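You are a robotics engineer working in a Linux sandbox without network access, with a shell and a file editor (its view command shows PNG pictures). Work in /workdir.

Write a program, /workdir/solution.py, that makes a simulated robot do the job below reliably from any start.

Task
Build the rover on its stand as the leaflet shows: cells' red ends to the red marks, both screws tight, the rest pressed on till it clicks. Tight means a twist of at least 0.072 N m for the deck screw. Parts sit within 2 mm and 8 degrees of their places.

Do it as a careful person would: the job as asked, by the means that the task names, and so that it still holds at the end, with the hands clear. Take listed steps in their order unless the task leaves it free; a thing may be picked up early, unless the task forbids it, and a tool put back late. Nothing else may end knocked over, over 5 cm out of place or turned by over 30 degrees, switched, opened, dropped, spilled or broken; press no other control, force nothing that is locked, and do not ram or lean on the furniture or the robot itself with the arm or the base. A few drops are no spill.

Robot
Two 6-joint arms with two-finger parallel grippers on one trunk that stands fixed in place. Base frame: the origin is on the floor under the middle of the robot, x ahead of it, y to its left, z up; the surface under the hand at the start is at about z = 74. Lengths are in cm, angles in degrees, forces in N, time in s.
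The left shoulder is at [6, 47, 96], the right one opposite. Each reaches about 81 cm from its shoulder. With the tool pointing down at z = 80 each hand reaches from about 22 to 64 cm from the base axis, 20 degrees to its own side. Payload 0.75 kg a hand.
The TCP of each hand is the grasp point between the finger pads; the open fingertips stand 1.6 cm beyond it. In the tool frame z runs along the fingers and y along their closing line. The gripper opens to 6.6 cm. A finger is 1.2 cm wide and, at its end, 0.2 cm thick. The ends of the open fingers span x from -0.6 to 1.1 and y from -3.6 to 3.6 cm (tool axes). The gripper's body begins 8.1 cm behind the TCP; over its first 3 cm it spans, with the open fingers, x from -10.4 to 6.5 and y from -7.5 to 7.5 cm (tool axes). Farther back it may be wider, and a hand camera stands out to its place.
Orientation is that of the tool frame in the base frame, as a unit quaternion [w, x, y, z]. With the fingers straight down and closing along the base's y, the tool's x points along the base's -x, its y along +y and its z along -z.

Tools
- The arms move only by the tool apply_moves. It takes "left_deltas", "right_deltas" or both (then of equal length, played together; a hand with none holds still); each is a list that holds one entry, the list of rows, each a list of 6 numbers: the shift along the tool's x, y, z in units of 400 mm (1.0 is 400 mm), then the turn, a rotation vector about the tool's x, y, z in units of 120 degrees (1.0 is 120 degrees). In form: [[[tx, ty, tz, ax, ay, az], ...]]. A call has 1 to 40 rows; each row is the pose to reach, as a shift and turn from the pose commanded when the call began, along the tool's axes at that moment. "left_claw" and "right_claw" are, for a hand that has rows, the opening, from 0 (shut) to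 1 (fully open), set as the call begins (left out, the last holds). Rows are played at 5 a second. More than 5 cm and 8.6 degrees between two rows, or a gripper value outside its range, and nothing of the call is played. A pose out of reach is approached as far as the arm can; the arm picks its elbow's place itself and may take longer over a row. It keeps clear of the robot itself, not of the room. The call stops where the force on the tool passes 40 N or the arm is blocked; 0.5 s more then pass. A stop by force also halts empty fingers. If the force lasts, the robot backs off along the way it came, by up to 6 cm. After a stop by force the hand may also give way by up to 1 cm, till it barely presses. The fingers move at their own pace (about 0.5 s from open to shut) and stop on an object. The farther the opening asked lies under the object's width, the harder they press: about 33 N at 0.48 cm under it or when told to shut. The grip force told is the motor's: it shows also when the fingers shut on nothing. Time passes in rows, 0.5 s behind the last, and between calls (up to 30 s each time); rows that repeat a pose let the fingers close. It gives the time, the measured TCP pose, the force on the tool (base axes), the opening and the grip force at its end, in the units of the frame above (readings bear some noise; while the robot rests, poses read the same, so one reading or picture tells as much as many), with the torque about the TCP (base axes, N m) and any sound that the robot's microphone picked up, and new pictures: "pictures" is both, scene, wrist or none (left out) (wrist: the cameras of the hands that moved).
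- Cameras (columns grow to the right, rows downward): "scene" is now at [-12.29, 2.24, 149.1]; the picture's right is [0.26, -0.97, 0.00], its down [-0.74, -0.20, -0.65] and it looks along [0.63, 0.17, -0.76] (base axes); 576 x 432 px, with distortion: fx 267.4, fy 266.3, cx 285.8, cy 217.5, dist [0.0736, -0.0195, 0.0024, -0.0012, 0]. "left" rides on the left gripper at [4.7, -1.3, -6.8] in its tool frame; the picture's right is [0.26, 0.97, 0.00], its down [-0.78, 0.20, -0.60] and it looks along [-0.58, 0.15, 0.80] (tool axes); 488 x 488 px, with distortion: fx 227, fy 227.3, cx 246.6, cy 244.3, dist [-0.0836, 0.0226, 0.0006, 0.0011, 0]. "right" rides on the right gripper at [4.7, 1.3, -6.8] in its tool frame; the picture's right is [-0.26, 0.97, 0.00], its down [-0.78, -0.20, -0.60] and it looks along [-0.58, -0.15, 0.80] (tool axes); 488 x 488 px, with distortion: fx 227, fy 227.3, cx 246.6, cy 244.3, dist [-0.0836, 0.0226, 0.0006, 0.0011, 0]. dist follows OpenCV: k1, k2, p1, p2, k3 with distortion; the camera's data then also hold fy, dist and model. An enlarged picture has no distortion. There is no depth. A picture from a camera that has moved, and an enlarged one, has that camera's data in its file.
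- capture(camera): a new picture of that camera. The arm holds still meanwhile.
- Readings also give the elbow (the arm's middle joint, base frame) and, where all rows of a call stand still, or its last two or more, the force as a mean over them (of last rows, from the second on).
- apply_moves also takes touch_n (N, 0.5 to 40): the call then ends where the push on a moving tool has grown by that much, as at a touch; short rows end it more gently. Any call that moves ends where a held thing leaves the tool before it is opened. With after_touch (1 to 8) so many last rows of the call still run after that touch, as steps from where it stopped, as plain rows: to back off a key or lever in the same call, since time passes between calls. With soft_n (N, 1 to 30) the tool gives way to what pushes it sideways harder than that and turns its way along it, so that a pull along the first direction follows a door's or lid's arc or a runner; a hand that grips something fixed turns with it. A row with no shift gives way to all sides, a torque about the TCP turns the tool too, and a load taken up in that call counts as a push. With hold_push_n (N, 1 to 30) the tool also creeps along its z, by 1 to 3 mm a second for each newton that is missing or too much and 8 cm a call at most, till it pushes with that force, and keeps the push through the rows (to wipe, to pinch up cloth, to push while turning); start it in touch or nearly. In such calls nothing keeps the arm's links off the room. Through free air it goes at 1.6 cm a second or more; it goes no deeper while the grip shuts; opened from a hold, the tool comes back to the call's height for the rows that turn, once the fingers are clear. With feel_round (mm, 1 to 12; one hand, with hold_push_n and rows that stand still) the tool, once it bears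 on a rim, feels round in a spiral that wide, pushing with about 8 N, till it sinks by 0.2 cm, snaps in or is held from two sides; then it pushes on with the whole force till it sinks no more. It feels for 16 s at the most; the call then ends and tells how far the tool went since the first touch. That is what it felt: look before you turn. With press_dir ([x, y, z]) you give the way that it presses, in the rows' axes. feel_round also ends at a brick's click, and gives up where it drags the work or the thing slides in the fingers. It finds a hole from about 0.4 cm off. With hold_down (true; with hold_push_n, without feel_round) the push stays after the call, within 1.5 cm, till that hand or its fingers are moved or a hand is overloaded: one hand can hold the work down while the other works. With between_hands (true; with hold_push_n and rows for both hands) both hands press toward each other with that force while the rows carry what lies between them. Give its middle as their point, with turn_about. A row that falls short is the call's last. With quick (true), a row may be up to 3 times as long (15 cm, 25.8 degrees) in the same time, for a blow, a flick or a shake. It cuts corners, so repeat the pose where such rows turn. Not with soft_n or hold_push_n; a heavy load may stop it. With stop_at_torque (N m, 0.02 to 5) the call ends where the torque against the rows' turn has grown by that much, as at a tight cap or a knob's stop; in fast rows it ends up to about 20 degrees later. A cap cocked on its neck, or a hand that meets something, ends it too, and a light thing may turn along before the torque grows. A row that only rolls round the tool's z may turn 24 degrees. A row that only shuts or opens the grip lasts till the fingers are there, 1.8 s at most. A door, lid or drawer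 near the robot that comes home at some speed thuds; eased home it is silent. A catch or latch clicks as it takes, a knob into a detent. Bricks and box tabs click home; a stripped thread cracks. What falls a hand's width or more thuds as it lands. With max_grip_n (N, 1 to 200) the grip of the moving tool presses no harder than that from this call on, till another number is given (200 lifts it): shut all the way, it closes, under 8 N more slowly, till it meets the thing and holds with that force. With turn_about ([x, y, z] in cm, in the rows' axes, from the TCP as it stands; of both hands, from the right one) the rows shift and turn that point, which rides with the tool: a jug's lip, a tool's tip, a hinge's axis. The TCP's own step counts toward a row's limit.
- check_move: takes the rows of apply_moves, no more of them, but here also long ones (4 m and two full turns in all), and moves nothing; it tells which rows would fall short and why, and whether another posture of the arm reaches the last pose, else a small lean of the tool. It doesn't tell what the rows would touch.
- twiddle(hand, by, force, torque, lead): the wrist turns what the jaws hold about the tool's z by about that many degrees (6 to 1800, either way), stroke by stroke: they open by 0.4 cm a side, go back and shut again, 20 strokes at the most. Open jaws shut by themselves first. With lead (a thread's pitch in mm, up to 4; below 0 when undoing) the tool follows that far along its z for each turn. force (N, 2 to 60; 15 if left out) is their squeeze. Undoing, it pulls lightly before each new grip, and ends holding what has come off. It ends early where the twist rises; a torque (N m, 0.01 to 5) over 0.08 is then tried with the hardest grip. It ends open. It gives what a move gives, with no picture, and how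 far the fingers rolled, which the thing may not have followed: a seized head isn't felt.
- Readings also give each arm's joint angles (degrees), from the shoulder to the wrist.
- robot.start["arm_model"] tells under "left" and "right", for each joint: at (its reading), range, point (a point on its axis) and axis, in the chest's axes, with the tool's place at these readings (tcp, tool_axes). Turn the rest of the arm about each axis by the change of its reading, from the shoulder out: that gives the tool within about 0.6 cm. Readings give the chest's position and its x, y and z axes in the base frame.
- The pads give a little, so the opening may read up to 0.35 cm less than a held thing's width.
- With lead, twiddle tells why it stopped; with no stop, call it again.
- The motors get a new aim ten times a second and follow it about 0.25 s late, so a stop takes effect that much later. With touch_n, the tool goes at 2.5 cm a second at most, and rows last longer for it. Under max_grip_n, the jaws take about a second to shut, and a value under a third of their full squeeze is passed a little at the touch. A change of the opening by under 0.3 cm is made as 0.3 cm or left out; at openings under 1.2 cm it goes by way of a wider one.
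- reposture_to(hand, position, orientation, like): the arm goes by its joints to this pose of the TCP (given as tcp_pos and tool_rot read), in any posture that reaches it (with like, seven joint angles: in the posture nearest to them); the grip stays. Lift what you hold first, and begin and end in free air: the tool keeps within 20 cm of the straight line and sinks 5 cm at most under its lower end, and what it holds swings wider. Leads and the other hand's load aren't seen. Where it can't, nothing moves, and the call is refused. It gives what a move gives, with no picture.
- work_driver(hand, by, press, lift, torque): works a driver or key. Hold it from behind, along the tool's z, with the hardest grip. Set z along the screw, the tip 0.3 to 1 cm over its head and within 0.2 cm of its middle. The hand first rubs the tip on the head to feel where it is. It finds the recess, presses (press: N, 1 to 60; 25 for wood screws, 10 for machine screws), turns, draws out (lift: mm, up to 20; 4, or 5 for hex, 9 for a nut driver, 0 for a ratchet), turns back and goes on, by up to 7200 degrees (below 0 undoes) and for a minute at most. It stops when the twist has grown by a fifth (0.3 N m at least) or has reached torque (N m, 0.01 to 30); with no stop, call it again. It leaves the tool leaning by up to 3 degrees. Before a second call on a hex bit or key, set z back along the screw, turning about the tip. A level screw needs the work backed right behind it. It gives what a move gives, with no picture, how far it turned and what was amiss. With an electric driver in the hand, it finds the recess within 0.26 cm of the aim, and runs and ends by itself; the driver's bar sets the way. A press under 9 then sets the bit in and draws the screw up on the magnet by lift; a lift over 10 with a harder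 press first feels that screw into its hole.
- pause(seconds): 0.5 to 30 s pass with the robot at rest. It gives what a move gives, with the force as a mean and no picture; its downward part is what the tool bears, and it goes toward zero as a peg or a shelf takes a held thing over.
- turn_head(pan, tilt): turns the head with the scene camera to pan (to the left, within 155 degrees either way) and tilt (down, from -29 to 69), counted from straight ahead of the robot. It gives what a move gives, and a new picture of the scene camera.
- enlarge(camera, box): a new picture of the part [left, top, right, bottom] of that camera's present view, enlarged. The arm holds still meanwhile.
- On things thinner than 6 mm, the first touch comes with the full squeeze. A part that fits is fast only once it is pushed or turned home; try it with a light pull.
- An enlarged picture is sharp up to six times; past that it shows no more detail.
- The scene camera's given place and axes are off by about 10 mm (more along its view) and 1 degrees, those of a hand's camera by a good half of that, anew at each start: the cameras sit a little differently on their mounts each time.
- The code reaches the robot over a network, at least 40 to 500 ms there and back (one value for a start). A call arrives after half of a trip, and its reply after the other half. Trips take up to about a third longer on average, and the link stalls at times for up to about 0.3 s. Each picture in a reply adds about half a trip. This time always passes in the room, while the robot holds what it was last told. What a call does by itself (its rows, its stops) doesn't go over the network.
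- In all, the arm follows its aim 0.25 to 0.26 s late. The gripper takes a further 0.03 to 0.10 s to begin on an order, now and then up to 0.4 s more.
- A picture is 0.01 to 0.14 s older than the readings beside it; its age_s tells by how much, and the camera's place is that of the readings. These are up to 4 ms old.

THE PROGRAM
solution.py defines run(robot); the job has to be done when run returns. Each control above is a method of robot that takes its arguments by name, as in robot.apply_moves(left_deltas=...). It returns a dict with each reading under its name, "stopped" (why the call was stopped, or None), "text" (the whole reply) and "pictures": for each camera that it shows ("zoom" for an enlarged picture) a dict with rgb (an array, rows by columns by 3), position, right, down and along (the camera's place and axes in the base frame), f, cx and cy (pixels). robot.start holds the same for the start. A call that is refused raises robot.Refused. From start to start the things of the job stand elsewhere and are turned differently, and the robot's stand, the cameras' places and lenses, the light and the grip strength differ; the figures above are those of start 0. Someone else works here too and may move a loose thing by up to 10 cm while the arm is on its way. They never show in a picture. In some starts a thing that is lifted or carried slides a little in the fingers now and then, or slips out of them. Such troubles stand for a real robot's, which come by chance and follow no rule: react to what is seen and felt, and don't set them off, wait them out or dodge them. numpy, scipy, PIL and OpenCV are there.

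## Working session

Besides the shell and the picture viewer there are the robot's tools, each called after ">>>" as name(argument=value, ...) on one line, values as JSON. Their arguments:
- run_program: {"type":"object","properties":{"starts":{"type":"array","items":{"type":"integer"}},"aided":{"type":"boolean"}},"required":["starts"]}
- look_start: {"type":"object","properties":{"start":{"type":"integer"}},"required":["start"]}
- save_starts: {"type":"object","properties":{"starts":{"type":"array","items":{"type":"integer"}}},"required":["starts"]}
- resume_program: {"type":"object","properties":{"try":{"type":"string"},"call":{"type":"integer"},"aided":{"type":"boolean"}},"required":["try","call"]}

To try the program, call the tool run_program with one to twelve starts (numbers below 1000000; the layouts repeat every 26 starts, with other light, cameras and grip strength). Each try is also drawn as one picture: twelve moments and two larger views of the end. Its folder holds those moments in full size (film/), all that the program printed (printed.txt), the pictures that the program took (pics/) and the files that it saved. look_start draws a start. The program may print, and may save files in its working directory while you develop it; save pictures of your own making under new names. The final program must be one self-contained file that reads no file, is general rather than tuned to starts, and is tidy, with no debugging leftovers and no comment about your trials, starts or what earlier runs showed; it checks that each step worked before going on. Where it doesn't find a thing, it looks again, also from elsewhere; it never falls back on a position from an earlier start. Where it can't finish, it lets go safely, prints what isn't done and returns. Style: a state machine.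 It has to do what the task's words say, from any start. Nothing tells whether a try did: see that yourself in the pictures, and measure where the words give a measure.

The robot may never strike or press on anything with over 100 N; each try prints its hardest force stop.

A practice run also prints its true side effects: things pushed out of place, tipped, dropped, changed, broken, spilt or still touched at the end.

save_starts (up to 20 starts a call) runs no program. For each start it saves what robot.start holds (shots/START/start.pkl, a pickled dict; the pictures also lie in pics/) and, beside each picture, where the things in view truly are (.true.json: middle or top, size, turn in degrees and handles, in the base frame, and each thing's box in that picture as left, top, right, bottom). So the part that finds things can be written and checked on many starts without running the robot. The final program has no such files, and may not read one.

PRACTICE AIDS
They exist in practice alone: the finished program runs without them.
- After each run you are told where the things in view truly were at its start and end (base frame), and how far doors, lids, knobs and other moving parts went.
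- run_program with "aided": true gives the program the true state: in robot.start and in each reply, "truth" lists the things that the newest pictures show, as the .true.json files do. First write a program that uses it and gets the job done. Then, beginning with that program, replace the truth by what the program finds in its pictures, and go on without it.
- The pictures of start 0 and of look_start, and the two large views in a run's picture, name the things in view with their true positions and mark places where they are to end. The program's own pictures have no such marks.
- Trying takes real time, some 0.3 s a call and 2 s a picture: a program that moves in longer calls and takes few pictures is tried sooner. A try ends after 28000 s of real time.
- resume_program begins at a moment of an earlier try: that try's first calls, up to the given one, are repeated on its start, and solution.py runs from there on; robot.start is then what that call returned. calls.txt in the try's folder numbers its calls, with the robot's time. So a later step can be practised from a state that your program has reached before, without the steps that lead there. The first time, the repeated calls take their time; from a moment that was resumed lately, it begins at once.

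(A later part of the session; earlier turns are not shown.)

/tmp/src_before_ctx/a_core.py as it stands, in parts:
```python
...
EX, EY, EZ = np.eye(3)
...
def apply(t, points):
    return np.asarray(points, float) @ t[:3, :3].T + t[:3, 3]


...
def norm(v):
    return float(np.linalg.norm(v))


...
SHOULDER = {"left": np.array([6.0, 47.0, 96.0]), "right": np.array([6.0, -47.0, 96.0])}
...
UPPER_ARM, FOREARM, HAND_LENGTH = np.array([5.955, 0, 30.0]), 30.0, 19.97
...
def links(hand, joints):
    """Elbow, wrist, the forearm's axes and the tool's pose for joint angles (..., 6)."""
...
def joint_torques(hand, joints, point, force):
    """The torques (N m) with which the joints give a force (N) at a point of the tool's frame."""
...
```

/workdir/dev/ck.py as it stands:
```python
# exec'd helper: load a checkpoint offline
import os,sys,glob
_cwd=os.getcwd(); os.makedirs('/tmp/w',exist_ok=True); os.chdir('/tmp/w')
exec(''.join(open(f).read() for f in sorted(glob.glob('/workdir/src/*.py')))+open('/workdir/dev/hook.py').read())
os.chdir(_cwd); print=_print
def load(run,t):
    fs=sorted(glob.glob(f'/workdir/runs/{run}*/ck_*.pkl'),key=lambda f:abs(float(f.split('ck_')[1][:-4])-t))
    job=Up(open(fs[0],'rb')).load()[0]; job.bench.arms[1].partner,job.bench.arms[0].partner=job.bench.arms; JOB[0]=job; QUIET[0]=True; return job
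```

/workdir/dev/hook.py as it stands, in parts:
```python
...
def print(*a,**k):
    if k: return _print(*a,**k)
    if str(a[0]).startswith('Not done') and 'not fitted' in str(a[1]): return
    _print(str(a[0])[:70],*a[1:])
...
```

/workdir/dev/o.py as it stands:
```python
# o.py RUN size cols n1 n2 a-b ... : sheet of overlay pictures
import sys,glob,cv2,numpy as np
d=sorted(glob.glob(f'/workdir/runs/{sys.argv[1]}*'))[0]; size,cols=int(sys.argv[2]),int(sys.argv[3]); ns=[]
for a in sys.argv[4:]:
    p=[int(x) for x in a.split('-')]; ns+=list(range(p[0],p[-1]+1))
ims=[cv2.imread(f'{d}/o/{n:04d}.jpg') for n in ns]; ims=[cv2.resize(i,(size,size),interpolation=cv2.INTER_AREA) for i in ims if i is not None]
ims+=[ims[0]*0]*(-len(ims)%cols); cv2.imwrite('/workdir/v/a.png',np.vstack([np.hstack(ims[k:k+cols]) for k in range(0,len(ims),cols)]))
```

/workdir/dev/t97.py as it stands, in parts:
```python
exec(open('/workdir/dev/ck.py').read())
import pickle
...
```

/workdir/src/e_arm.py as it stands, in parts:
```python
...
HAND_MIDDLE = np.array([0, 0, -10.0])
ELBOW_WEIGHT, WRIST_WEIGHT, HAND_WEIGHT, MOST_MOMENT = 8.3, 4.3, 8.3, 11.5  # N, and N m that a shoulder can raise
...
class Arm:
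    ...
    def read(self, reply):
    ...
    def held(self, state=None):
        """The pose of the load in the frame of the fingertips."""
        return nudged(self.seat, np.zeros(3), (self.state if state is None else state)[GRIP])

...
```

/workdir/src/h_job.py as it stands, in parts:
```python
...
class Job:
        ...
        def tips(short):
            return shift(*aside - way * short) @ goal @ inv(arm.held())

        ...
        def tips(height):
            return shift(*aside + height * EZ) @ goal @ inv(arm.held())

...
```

View /workdir/v/a.png

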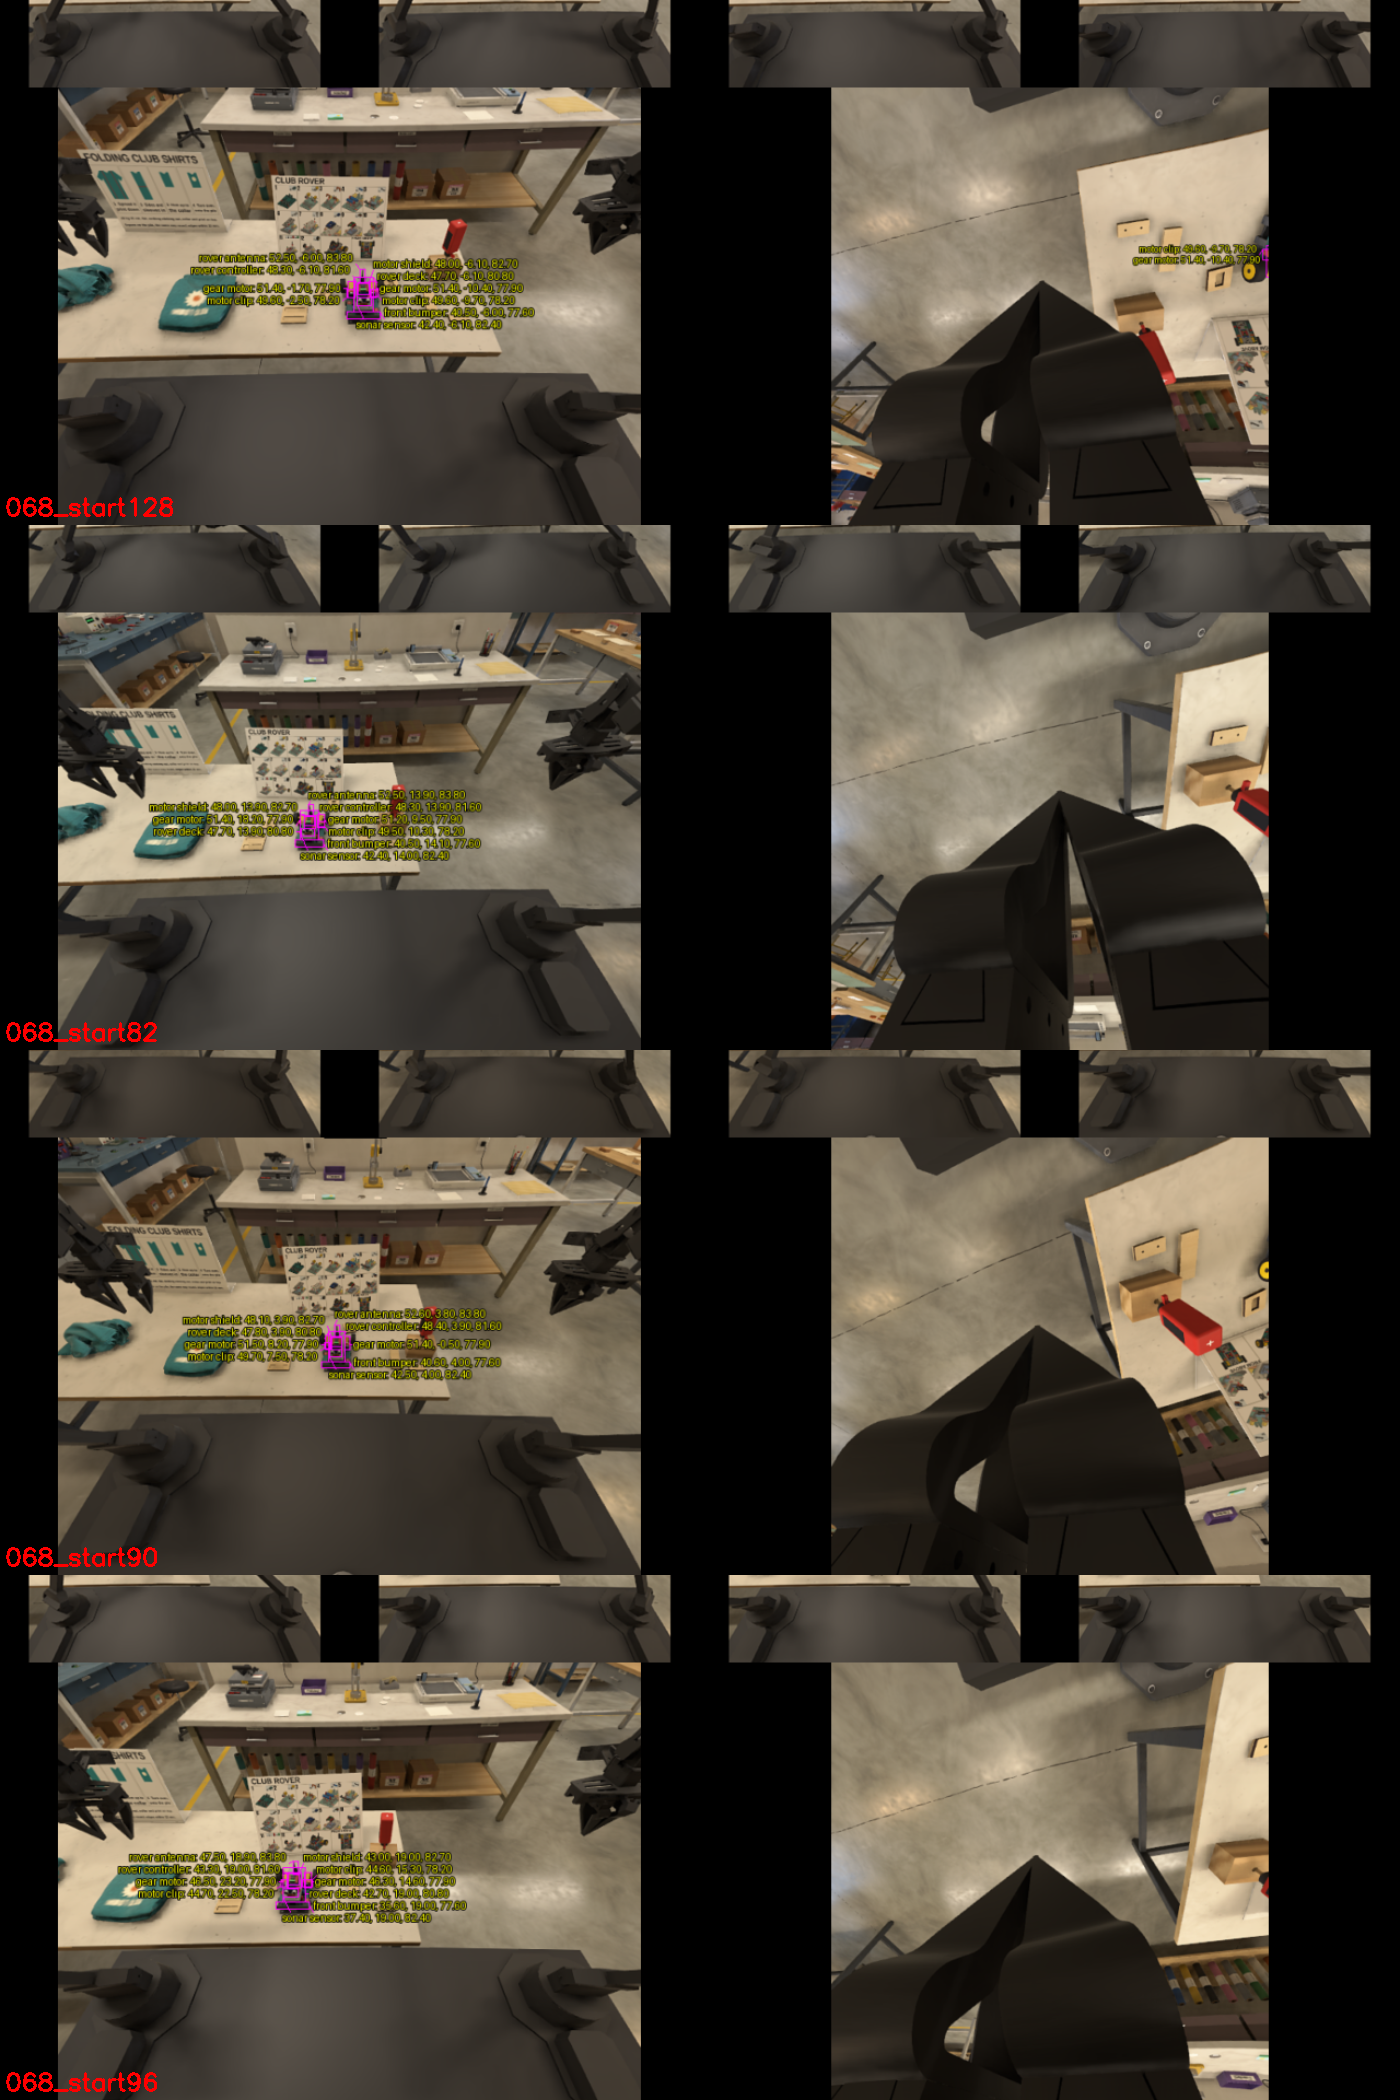

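```bash
cd /workdir; ls runs/068_start82/pics | tail -4; cat > dev/end.py <<'EOF'
import sys,glob,cv2,numpy as np,re
ims=[]
for run in sorted(glob.glob(f'/workdir/runs/{sys.argv[1]}_start*')):
    fs=sorted(glob.glob(run+'/pics/*.png')+glob.glob(run+'/pics/*.jpg'),key=lambda f:int(re.findall(r'/(\d+)_[a-z]+\.',f)[-1]))
    if fs: ims.append(cv2.putText(cv2.resize(cv2.imread(fs[-1]),(490,490)),run.split('/')[-1],(5,480),0,.7,(0,0,255),2))
cv2.imwrite('/workdir/v/a.png',np.hstack(ims))
EOF
python3 dev/end.py 068; grep -n "snap" runs/068_start82/calls.txt | head -3 | cut -c1-200; awk '/^drive t1655/{f=1} f' runs/068_start90/notes.txt | head -70 | cut -c1-170
```

```text
975_zoom.json
975_zoom.png
984_zoom.json
984_zoom.png
drive t1655 w1038 controller
   #226 driver 0.87 sh0.87 [ 0.09  0.03 -0.08  0.4  -0.64  0.12] n7 r1.0 0.2s
   #227 bit -0.01 sh0.69 [-0.    0.01  0.06  0.57 -1.01  0.14] n7 r2.5 0.1s
   #228 bit 0.16 sh0.53 [-0.92  0.47  0.07  1.95  4.06 -0.76] n25 r2.5 0.1s
   #229 built 0.63 sh0.25 [-0.06  0.1  -0.02  0.43  2.08  0.35] n7 r0.8 0.4s
   #230 built 0.63 sh0.25 [-0.06  0.1  -0.02  0.43  2.06  0.35] n25 r0.8 0.9s
   #231 built 0.73 sh0.24 [-0.11  0.07 -0.07  0.46  3.08  0.07] n9 r0.8 0.7s
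  !! Trouble('the rover sits askew on its stand')
recover t1662 w1045 controller
reseat t1665 w1047 controller
  drag [ 0.32 -0.2   0.06] [ 0.36 -0.11  0.  ] [ 0.99 -0.15  0.  ] [ 0.27 -0.4   4.26] [-0.09 -0.23 -0.07 -3.08  0.45  0.07]
   #232 built 0.83 sh0.57 [ 0.09 -0.1   0.    0.94  0.15 -0.32] n7 r0.7 0.4s
recover t1690 w1069 controller
CK call 781
choose t1698 w1074 controller
drive t1698 w1074 controller
   #233 driver 0.76 sh0.87 [ 0.01 -0.02  0.07 -0.07  0.36  0.69] n7 r1.0 0.2s
   #234 driver 0.76 sh0.87 [ 0.01 -0.03  0.08 -0.2   0.46  0.64] n25 r1.0 0.3s
   #235 bit 0.78 sh0.59 [ 0.07  0.07  0.03  1.71 -0.79 -0.17] n7 r2.5 0.1s
   #236 built 0.43 sh0.25 [-0.    0.32  0.03  0.37  0.46  2.51] n7 r0.9 0.4s
   #237 built 0.53 sh0.21 [-0.05  0.06  0.    0.8   3.5  -0.05] n25 r0.9 1.0s
   #238 built 0.80 sh0.21 [-0.06  0.06 -0.05  0.93  3.72 -0.03] n9 r0.8 0.7s
  !! Trouble('the rover sits askew on its stand')
recover t1702 w1079 controller
  draw 0.07 [0.1  0.03 1.82] [ 1.9  4.3 -6. ]
  drawn 2.2 [-0.01 -0.14  2.12] [-0.4  0.1 -9.4]
reseat t1711 w1083 controller
  drag [ 0.51 -0.27  0.04] [ 0.28 -0.12  0.  ] [ 0.97 -0.24  0.  ] [ 0.35 -0.36  4.18] [-0.1  -0.2  -0.06 -3.72  0.91 -0.03]
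   #239 built 0.83 sh0.73 [ 0.03 -0.01 -0.01  0.51  0.17 -0.04] n7 r0.7 0.4s
recover t1739 w1104 controller
CK call 803
choose t1749 w1109 controller
drive t1749 w1109 controller
   #240 driver 0.92 sh0.87 [-0.01  0.02 -0.09 -0.47 -0.05  0.06] n7 r1.0 0.2s
   #241 bit 0.82 sh0.66 [-0.02  0.    0.23  1.32 -0.69 -0.21] n7 r2.5 0.1s
   #242 built 0.46 sh0.22 [ 0.08  0.02  0.12  0.09  0.42 -0.1 ] n7 r1.0 0.3s
   #243 built 0.46 sh0.22 [ 0.07  0.01  0.14 -0.14  0.4  -0.11] n25 r1.0 0.8s
   #244 built 0.68 sh0.22 [-0.1   0.1  -0.08  1.15  4.4   0.25] n9 r0.8 0.7s
  !! Trouble('the rover sits askew on its stand')
recover t1752 w1114 controller
reseat t1754 w1115 controller
  drag [ 0.36 -0.2   0.08] [ 0.31 -0.16  0.  ] [ 0.97 -0.25  0.  ] [ 0.26 -0.36  4.25] [-0.15 -0.28 -0.08 -4.41  1.12  0.25]
   #245 built 0.83 sh0.57 [-0.   -0.01  0.    0.9   0.14  0.05] n7 r0.7 0.3s
recover t1782 w1136 controller
CK call 822
choose t1789 w1139 controller
drive t1789 w1139 controller
   #246 driver 0.92 sh0.86 [-0.01 -0.04  0.14 -0.33  0.12  0.48] n7 r1.0 0.1s
   #247 bit 0.79 sh0.61 [-0.04  0.01  0.19 -0.25 -0.04 -0.59] n7 r2.4 0.1s
   #248 built 0.49 sh0.20 [ 0.09  0.01  0.1  -0.05  0.35 -0.07] n7 r1.1 0.3s
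   #249 built 0.49 sh0.19 [ 0.09  0.01  0.12 -0.13  0.34 -0.08] n25 r1.1 0.7s
   #250 built 0.69 sh0.22 [-0.08  0.07 -0.34  0.79  6.13  0.4 ] n9 r0.8 0.6s
  !! Trouble('the rover sits askew on its stand')
recover t1792 w1143 controller
  draw 0.07 [0.18 0.   1.73] [ 4.8 13.7 -6.6]
  drawn 2.2 [ 0.02 -0.02  2.3 ] [-0.3  0.8 -9.5]
reseat t1801 w1147 controller
  drag [ 0.58 -0.05  0.23] [ 0.69 -0.14  0.  ] [ 0.99 -0.12  0.  ] [-4.07 -1.08  0.13] [-0.1  -0.32 -0.34 -6.13  0.76  0.4 ]
  drag [ 0.97 -0.04  0.25] [ 0.69 -0.14  0.  ] [ 0.99 -0.12  0.  ] [-4.07 -1.08  0.13] [-0.1  -0.32 -0.34 -6.13  0.76  0.4 ]
   #251 built 0.83 sh0.82 [ 0.    0.05  0.02  0.03 -0.12  0.01] n7 r0.7 0.4s
recover t1830 w1167 controller
CK call 847
choose t1840 w1171 controller
drive t1840 w1171 controller
   #252 driver 0.92 sh0.87 [-0.01  0.01 -0.06 -0.68  0.2   0.31] n7 r1.0 0.1s
   #253 bit 0.81 sh0.60 [ 0.    0.06  0.04  0.66 -0.77 -0.61] n7 r2.4 0.1s
   #254 built 0.53 sh0.21 [ 0.09  0.01  0.03  0.09  0.37 -0.17] n7 r1.1 0.3s
   #255 built 0.53 sh0.21 [ 0.09  0.01  0.04  0.06  0.37 -0.17] n25 r1.1 0.7s
   #256 built 0.58 sh0.23 [-0.08  0.03  0.02  0.37  3.57 -0.05] n9 r0.8 0.4s
   #257 built 0.65 sh0.25 [-0.07  0.17 -0.89  3.24  9.88  0.65] n45 r2.4 0.6s
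```

View /workdir/v/a.png

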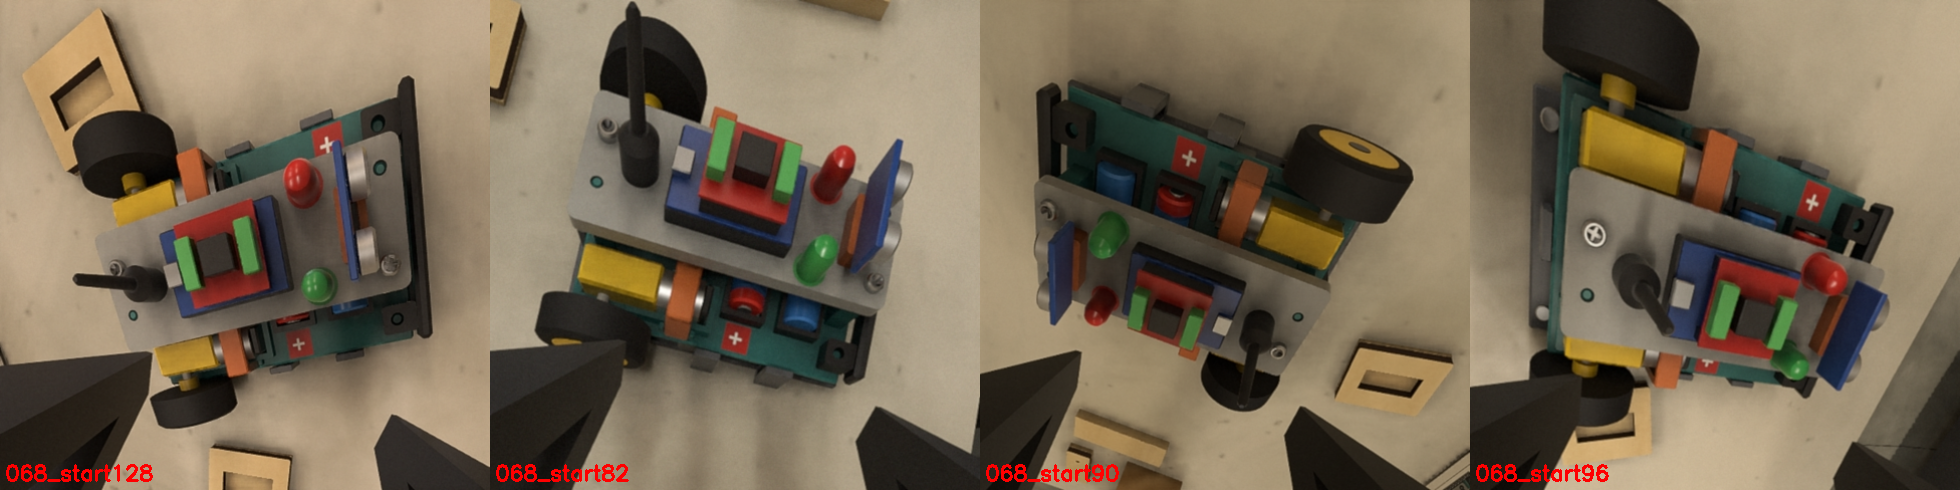

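```bash
cd /workdir; awk '/^drive t1840/{f=1} f' runs/068_start90/notes.txt | sed -n 7,48p | cut -c1-150; cat dev/tq.sh; cat > dev/t98.py <<'EOF'
exec(open('/workdir/dev/ck.py').read())
job=load('068_start90',1749); b=job.bench; a=job.arm
head=apply(job.slack_screws[0].pose,0.41*EZ); print(a.hand,head,a.bias,a.band,a.weight)
T=np.loadtxt('/workdir/runs/068_start90/torque.txt'); T=T[T[:,0]==b.arms.index(a)]
k=np.linalg.norm(T[:,7:13]-a.joints,axis=1); i=np.nonzero(k<0.01)[0][-1]
def mom(j):
    m=ELBOW_WEIGHT*np.linalg.norm((links(a.hand,j)[0]-SHOULDER[a.hand])[...,:2],axis=-1)/100
    for w,p in ((WRIST_WEIGHT,-HAND_LENGTH*EZ),(HAND_WEIGHT,HAND_MIDDLE),(a.weight,0*EZ)): m+=joint_torques(a.hand,j,p,-w*EZ)[...,1]
    return m
for r in T[i-14:i+32]:
    print(((a.tips(r[7:13])@a.held())[:3,3]-head).round(1),r[7:13].round(0),(r[1:7]-r[7:13]).round(1),r[13:16].round(0),round(mom(r[7:13]),1))
EOF
python3 dev/t98.py
```

```text
   #257 built 0.65 sh0.25 [-0.07  0.17 -0.89  3.24  9.88  0.65] n45 r2.4 0.6s
  !! Trouble('the rover sits askew on its stand')
recover t1842 w1175 controller
  draw 0.07 [ 0.19 -0.16  1.7 ] [ 4.  12.  -5.9]
  drawn 2.2 [-0.02 -0.02  2.4 ] [ 0.8 -0.3 -7.8]
reseat t1852 w1179 controller
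  drag [ 0.68 -0.32  0.52] [ 0.81 -0.38  0.  ] [ 0.95 -0.31  0.  ] [-4.24 -1.21 -0.17] [-0.29 -0.46 -0.87 -9.9   3.19  0.65]
  drag [ 1.08 -0.3   0.56] [ 0.81 -0.38  0.  ] [ 0.95 -0.31  0.  ] [-4.24 -1.21 -0.17] [-0.29 -0.46 -0.87 -9.9   3.19  0.65]
   #258 built 0.83 sh0.82 [ 0.01  0.01  0.02 -0.02 -0.08 -0.03] n7 r0.7 0.3s
recover t1880 w1198 controller
CK call 872
choose t1890 w1202 controller
drive t1890 w1202 controller
   #259 driver 0.91 sh0.87 [ 0.03  0.01 -0.16  0.08 -0.16  0.28] n7 r1.0 0.2s
   #260 bit 0.86 sh0.72 [-0.03 -0.01  0.03  0.49 -0.69 -0.44] n7 r2.5 0.1s
   #261 built 0.48 sh0.20 [ 0.08  0.01  0.07 -0.07  0.37 -0.29] n7 r1.2 0.4s
   #262 built 0.47 sh0.20 [ 0.08  0.01  0.07 -0.1   0.36 -0.29] n25 r1.2 1.0s
   #263 built 0.51 sh0.22 [-0.34 -0.18  0.22  0.03  6.08 -2.54] n9 r0.8 0.7s
   #264 built 0.50 sh0.21 [-0.32 -0.11  0.08  0.47 10.07 -1.91] n45 r2.4 1.3s
   #265 driver 0.92 sh0.87 [ 0.03  0.03 -0.13  0.09 -0.16 -0.36] n7 r1.0 0.2s
   #266 bit 0.87 sh0.74 [-0.   -0.01 -0.03  0.62 -1.12 -0.23] n7 r2.5 0.1s
   #267 built 0.76 sh0.92 [-0.07 -0.04  0.04  0.03  0.09 -0.13] n7 r0.8 0.4s
   #268 built 0.73 sh0.22 [-0.06  0.    0.08  0.14  0.13 -0.13] n7 r0.6 0.3s
   #269 bit 0.92 sh0.89 [-0.11 -0.11 -0.1   0.05 -0.01 -3.76] n7 r1.4 0.1s
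  watch 1 [-0.03 -0.08 -0.04  0.05  0.01 -0.27] [-0.85  0.18  0.5 ]
   #270 built 0.63 sh0.97 [-0.02 -0.03  0.04  0.15  0.17 -0.15] n7 r0.8 0.4s
   #271 built 0.63 sh0.97 [-0.02 -0.03  0.04  0.15  0.18 -0.15] n25 r0.8 1.1s
   #272 built 0.70 sh0.68 [-0.06 -0.03  0.06  0.14  0.21 -0.2 ] n7 r0.6 0.3s
   #273 bit 0.92 sh0.91 [ 0.06 -0.09  0.03 -0.31 -0.39 -2.61] n7 r0.9 0.1s
  watch 2 [ 0.07 -0.01 -0.    0.08  0.    0.05] [-0.27 -0.92  0.28]
  hold 16 [-3.97 -0.86  0.32] 40
   #274 built 0.81 sh0.85 [ 0.    0.08  0.02 -0.08 -0.12  0.22] n7 r0.8 0.4s
 R 4: m [ -4  -1 -34] 0.5 F [1 1 7] g 4.17 33.5  #274
 R 8: m [ -7   1 -50] 0.3 F [-3 -9 11] g 4.17 33.0  #274
 R 12: m [ -8   4 -73] 0.0 F [-2 -9 15] g 4.17 32.9  #274
   > 907 apply_moves heard: click
 R 12: m [-10   4 -85] 0.3 F [-1 -1 17] g 4.17 33.2 click #274
 R 12: m [ -9   5 -87] 0.4 F [-1  3 16] g 4.17 32.7 click #274
  draw 0.07 [-0.07 -0.    0.07] [  2.9  11.  -11.8]
  draw 0.13 [0.09 0.13 1.36] [ 6.3 17.  -7.6]
  drawn 2.1649814698503915 [-0.01 -0.17  2.1 ] [ 1.6  6.7 -8.3]
CK call 915
#!/bin/bash
# tq.sh RUN a b : hand | aim-joints | joints, force
sed -n "$2,$3p" /workdir/runs/$1*/torque.txt | awk -v n=$2 '{printf "%d h%s |", n++, $1; for(i=2;i<=7;i++) printf " %.1f", $i-$(i+6); printf " |"; for(i=8;i<=13;i++) printf " %.1f",$i; printf " | %.0f %.0f %.0f\n",$14,$15,$16}'
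right [40.84  6.16 81.68] [ 0.    0.13 -0.31  0.    0.    0.  ] [0.15 0.46 0.37 0.11 0.21 0.18] 3.0Traceback (most recent call last):
  File "/workdir/dev/t98.py", line 5, in <module>
    k=np.linalg.norm(T[:,7:13]-a.joints,axis=1); i=np.nonzero(k<0.01)[0][-1]
                                                   ~~~~~~~~~~~~~~~~~~~~~^^^^
IndexError: index -1 is out of bounds for axis 0 with size 0
```

```bash
cd /workdir; sed -i 's/i=np.nonzero(k<0.01)\[0\]\[-1\]/i=k.argmin()/; s/T\[i-14:i+32\]/T[i-12:i+26]/' dev/t98.py; python3 dev/t98.py
```

```text
right [40.84  6.16 81.68] [ 0.    0.13 -0.31  0.    0.    0.  ] [0.15 0.46 0.37 0.11 0.21 0.18] 3.0
[  4.4 -35.5  -0.7] [  43.    8.  136. -121.   49.  -39.] [-0.1 -0.3 -0.3 -0.3 -0.1 -0.1] [-6. -5.  1.] 6.1
[  6.7 -35.7  -3.7] [  40.   15.  133. -129.   50.  -31.] [-0.1 -0.1 -0.5 -0.3  0.4  0.4] [-6. -3.  4.] 6.8
[  9.2 -35.8  -6.9] [  37.   24.  129. -135.   52.  -27.] [-0.1 -0.1 -0.4 -0.3  0.4  0.7] [-5. -3.  5.] 7.4
[  9.1 -35.8  -7.1] [  37.   24.  129. -135.   51.  -26.] [ 0.1 -1.3 -0.  -0.2  0.5  0.1] [-1.  0. -4.] 7.4
[  9.  -35.8  -7.1] [  37.   24.  129. -134.   51.  -27.] [ 0.1 -1.3  0.1 -0.4  0.7  0.3] [-2. -2. -0.] 7.4
[  8.9 -36.    0.3] [  37.   10.  128. -123.   43.  -43.] [ 0.1 -2.6 -1.  -0.3  0.  -0.4] [  0.   1. -10.] 6.9
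[-0.   0.   1.5] [  64.   30.   91. -116.   25.  -62.] [ 0.  -0.8 -0.9 -0.6 -0.4  0.2] [ -5. -10.  -1.] 10.1
[ 0.1 -0.   5.4] [  64.   27.   89. -102.   23.  -78.] [-0.1 -3.6 -0.8 -0.2 -0.1 -0.2] [-0.  2. -8.] 10.0
[ 0.  -0.2  1.5] [  66.   31.   90. -108.   30.  -68.] [ 0.2 -0.4 -0.8  0.9  0.5 -0.9] [1. 2. 1.] 10.1
[ 0.  -0.2  1.4] [  66.   31.   90. -108.   31.  -67.] [ 0.  -2.1 -0.5 -0.2  0.4 -0.2] [ 1.  2. -5.] 10.1
[ 0.4 -0.   3.1] [  66.   30.   89. -108.   31.  -68.] [-0.2 -3.1 -0.5 -0.5  0.1  0. ] [ 2.  4. -6.] 10.1
[ 0.1 -0.4  3.5] [  66.   29.   89. -103.   30.  -73.] [-0.2 -3.4 -1.3  0.5 -0.3 -1.1] [-0.  0. -9.] 10.0
[ 0.  -0.6  7.4] [ 66.  26.  86. -92.  30. -86.] [-0.1 -3.3 -1.3 -0.4  0.1 -0. ] [-1.  1. -9.] 9.9
[0.2 0.2 1.6] [ 69.  35.  82. -94.  41. -77.] [ 0.2 -0.8 -0.7 -0.7  0.5  0.4] [ -4. -11.  -2.] 10.5
[0.3 0.  5.6] [ 69.  32.  79. -87.  41. -87.] [ 0.  -3.4 -1.  -0.5  0.5  0.2] [ 0.  0. -9.] 10.3
[ 0.2 -0.2  1.4] [ 70.  37.  79. -90.  47. -78.] [ 0.2 -0.9 -0.8 -0.5  0.3  0.2] [ -3. -12.  -2.] 10.6
[ 0.2 -0.2  1.4] [ 70.  37.  79. -90.  47. -78.] [ 0.  -2.2 -0.5 -0.7  0.3 -0. ] [ 1.  0. -4.] 10.6
[0.7 0.  3. ] [ 70.  36.  78. -91.  48. -78.] [-0.  -3.2 -0.6 -0.2  0.1 -0.6] [ 5. 14. -7.] 10.5
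[ 0.3 -0.2  3.7] [ 71.  35.  78. -87.  48. -82.] [ 0.1 -3.5 -0.9 -0.4  0.3 -0.2] [ -0.   1. -10.] 10.5
[ 0.6 -0.4  7.7] [ 70.  33.  75. -82.  48. -90.] [ 0.2 -3.5 -1.1 -0.   0.7 -0.3] [ 0.  0. -9.] 10.4
[ 0.4 -0.1  1.5] [ 72.  43.  69. -83.  58. -82.] [ 0.1 -0.5 -1.3 -0.5  0.5  0. ] [-3. -9. -2.] 10.9
[ 0.4 -0.1  1.5] [ 72.  43.  69. -83.  59. -82.] [ 0.  -2.2 -0.5 -0.9  0.2  0.2] [-1. -5. -5.] 10.9
[ 0.9 -0.2  3.2] [ 72.  41.  69. -84.  59. -83.] [-0.  -3.1 -0.9 -0.7 -0.1  0. ] [ 4. 12. -6.] 10.8
[ 0.5 -0.1  3.9] [ 72.  41.  67. -81.  59. -86.] [ 0.1 -3.5 -0.9 -0.3  0.1 -0.3] [ 1. -0. -8.] 10.8
[ 0.5 -0.3  7.7] [ 72.  38.  64. -78.  61. -92.] [-0.1 -3.6 -1.2 -0.6  0.3 -0.2] [ 0.  0. -9.] 10.8
[0.1 0.1 1.5] [ 73.  43.  68. -82.  59. -83.] [ 0.2 -0.3 -0.7 -0.7  0.2  0. ] [0. 3. 0.] 10.9
[0.1 0.2 0.9] [ 73.  44.  67. -82.  59. -82.] [-0.1 -0.9 -1.  -0.5 -0.1 -0.1] [ -4. -14.  -1.] 11.0
[0.1 0.1 1. ] [ 73.  44.  67. -82.  59. -83.] [-0.  -3.5 -0.3 -0.7  0.1  0.2] [ 5. 16. -7.] 11.0
[0.2 0.4 0.6] [ 73.  44.  68. -83.  58. -81.] [ 0.  -0.7 -1.1 -0.4  0.3 -0.2] [ -5. -13.  -3.] 11.0
[0.3 0.3 0.6] [ 73.  44.  67. -82.  59. -82.] [-0.1 -0.9 -0.6 -0.6  0.4  0.2] [ -3. -10.  -1.] 11.0
[0.3 0.2 0.6] [ 72.  44.  67. -82.  59. -82.] [ 0.1 -3.6  0.5 -1.1 -0.1  0.8] [ 4. 15. -6.] 11.0
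[0.1 0.1 0.3] [ 73.  44.  68. -82.  58. -82.] [ 0.2 -3.6  0.2 -1.  -0.   0.6] [ 5. 12. -6.] 11.0
[ 0.2  0.1 -0.2] [ 72.  44.  68. -82.  58. -81.] [ 0.1 -0.8  0.2 -1.1 -0.1  0.6] [-0. -1. -0.] 11.0
[ 0.1  0.1 -0.3] [ 73.  44.  68. -83.  58. -81.] [-0.1 -0.1  0.   0.4 -0.3  0.4] [1. 1. 7.] 11.0
[ 0.1  0.2 -0.4] [ 73.  45.  69. -83.  58. -80.] [-0.1  0.7  0.1  1.2 -0.4 -0. ] [-3. -9. 11.] 11.0
[ 0.1  0.2 -0.7] [ 73.  45.  68. -83.  58. -80.] [ 0.   1.2  0.7  1.4 -0.6  0.6] [-2. -9. 15.] 11.0
[ 0.1  0.2 -0.8] [ 73.  45.  68. -83.  58. -80.] [ 0.   1.2  0.8  1.3 -0.5  1. ] [-1. -1. 17.] 11.0
[ 0.1  0.2 -0.8] [ 73.  45.  68. -83.  58. -80.] [-0.   1.3  0.8  1.3 -0.5  1.2] [-1.  3. 16.] 11.0
```

```bash
cd /workdir; python3 dev/o.py 068_start90 480 4 229 231 242 244 250 254 257 263
```

```text
(no output)
```

View /workdir/v/a.png

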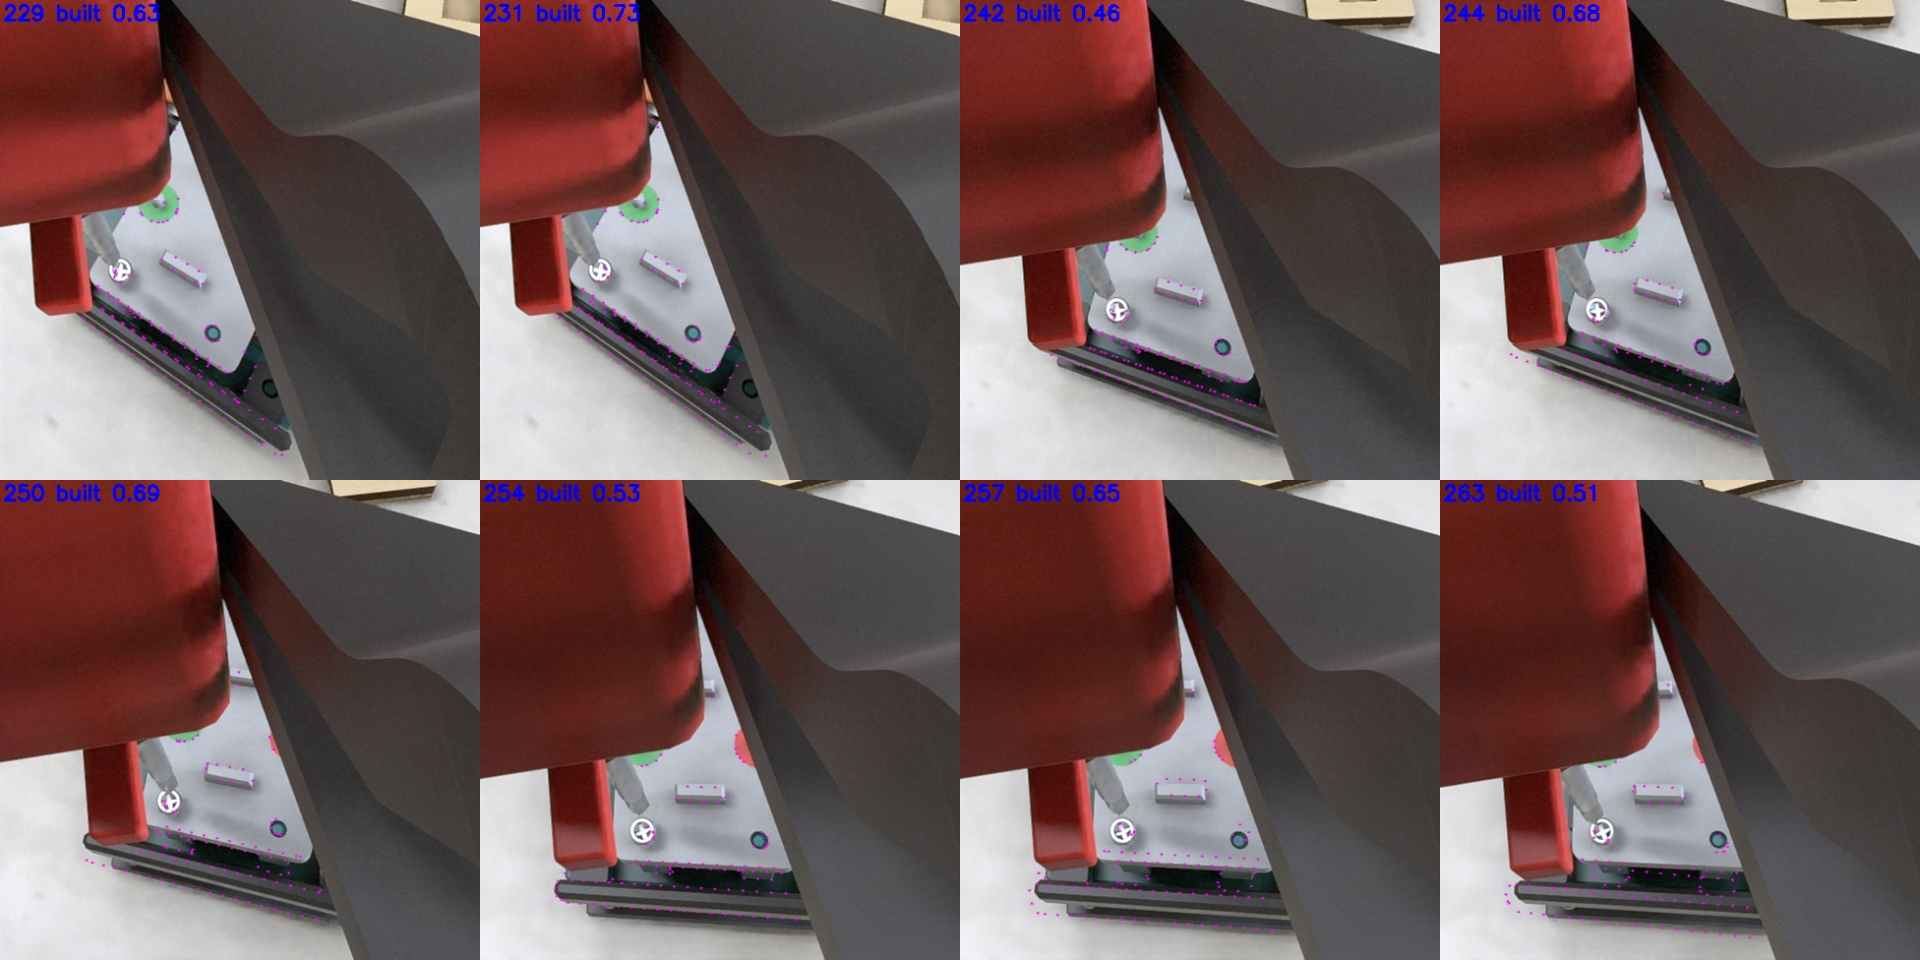

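```bash
cd /workdir; for f in runs/05*/notes.txt runs/06*/notes.txt; do grep -B1 -A5 "sits askew" $f | grep -v "^recover\|^reseat\|draw\|^--\|CK\|!!\|^choose" | cut -c1-112 | sed "s|^|${f:5:12} |"; done | grep -v "068_start90" | head -60; python3 dev/o.py 068_start128 480 4 $(grep -B3 -A5 "sits askew" runs/068_start128/notes.txt | grep -o "#[0-9]*" | tr -d '#' | head -4)
```

```text
052_start13/    #235 built 0.79 sh0.63 [-0.07  0.03  0.19  1.83  0.17  0.09] n9 r0.8 0.7s
052_start13/   drag [ 0.57 -0.79 -0.06] [ 0.1  -0.46  0.  ] [ 0.09 -1.    0.  ] [ 3.92 -0.81  0.44] [-0.11 -0.07  0.19 -0.15 
052_start13/    #236 built 0.65 sh0.82 [-0.05  0.03  0.18  2.28  0.1  -0.17] n7 r0.7 0.4s
052_start13/    #237 built 0.65 sh0.82 [-0.05  0.03  0.18  2.28  0.1  -0.16] n25 r0.7 1.2s
052_start13/    #238 built 0.75 sh0.82 [-0.05  0.03  0.18  2.29  0.1  -0.15] n9 r0.8 0.6s
052_start13/   drag [ 0.03 -0.5  -0.04] [ 0.08 -0.5   0.  ] [ 0.04 -1.    0.  ] [ 3.83 -2.63  0.34] [-0.14 -0.06  0.19 -0.07 
052_start13/    #239 built 0.73 sh0.75 [-0.08 -0.01 -0.04  0.08  0.26  0.28] n7 r0.9 0.4s
067_start56/    #78 built 0.79 sh0.25 [-0.3  -0.04  0.5   0.05 -5.64 -0.63] n9 r0.8 1.2s
067_start56/   drag [-0.2  -0.22 -0.36] [-0.2 -0.   0. ] [-1. -0.  0.] [ 4.36 -3.48  0.45] [ 0.04 -0.12  0.48  5.64 -0.04 -0.
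067_start56/    #79 built 0.64 sh0.73 [ 0.2  -0.4   0.28 -2.1  -0.16 -0.61] n7 r0.8 0.6s
067_start56/    #80 built 0.64 sh0.73 [ 0.2  -0.4   0.28 -2.1  -0.15 -0.6 ] n25 r0.8 2.2s
067_start56/    #81 built 0.74 sh0.73 [ 0.2  -0.4   0.28 -2.11 -0.16 -0.61] n9 r0.8 1.7s
067_start56/   drag [-0.08  0.36 -0.77] [-0.19  0.78  0.  ] [-0.07  1.    0.  ] [ 4.4  -3.47  0.75] [ 0.47  0.2   0.28  0.13 
067_start56/   drag [-0.4   0.59 -0.74] [-0.19  0.78  0.  ] [-0.07  1.    0.  ] [ 4.4  -3.47  0.75] [ 0.47  0.2   0.28  0.13 
067_start56/    #82 built 0.78 sh0.67 [ 0.38 -0.23  0.14 -0.13  0.35 -0.13] n7 r0.9 1.5s
067_start70/    #257 built 0.72 sh0.80 [ 0.33 -0.01  0.3   0.17  6.02  0.33] n9 r0.8 0.9s
067_start70/   drag [-0.28  0.15 -0.49] [-0.16  0.02  0.  ] [ 1.   -0.03  0.  ] [-1.14 -1.11  4.7 ] [ 0.01  0.09  0.31 -6.03 
068_start128    #316 built 0.84 sh0.65 [ 0.13 -0.07  0.21  0.03 -1.53  0.74] n9 r0.8 0.9s
068_start128   drag [-0.56  0.25 -0.21] [-0.51  0.06  0.  ] [-1.   -0.02  0.  ] [-3.9  -0.71  0.52] [0.06 0.21 0.22 1.53 0.01
068_start128    #317 built 0.77 sh0.78 [ 0.01  0.02 -0.02  0.06  0.04 -0.39] n7 r0.7 0.3s
```

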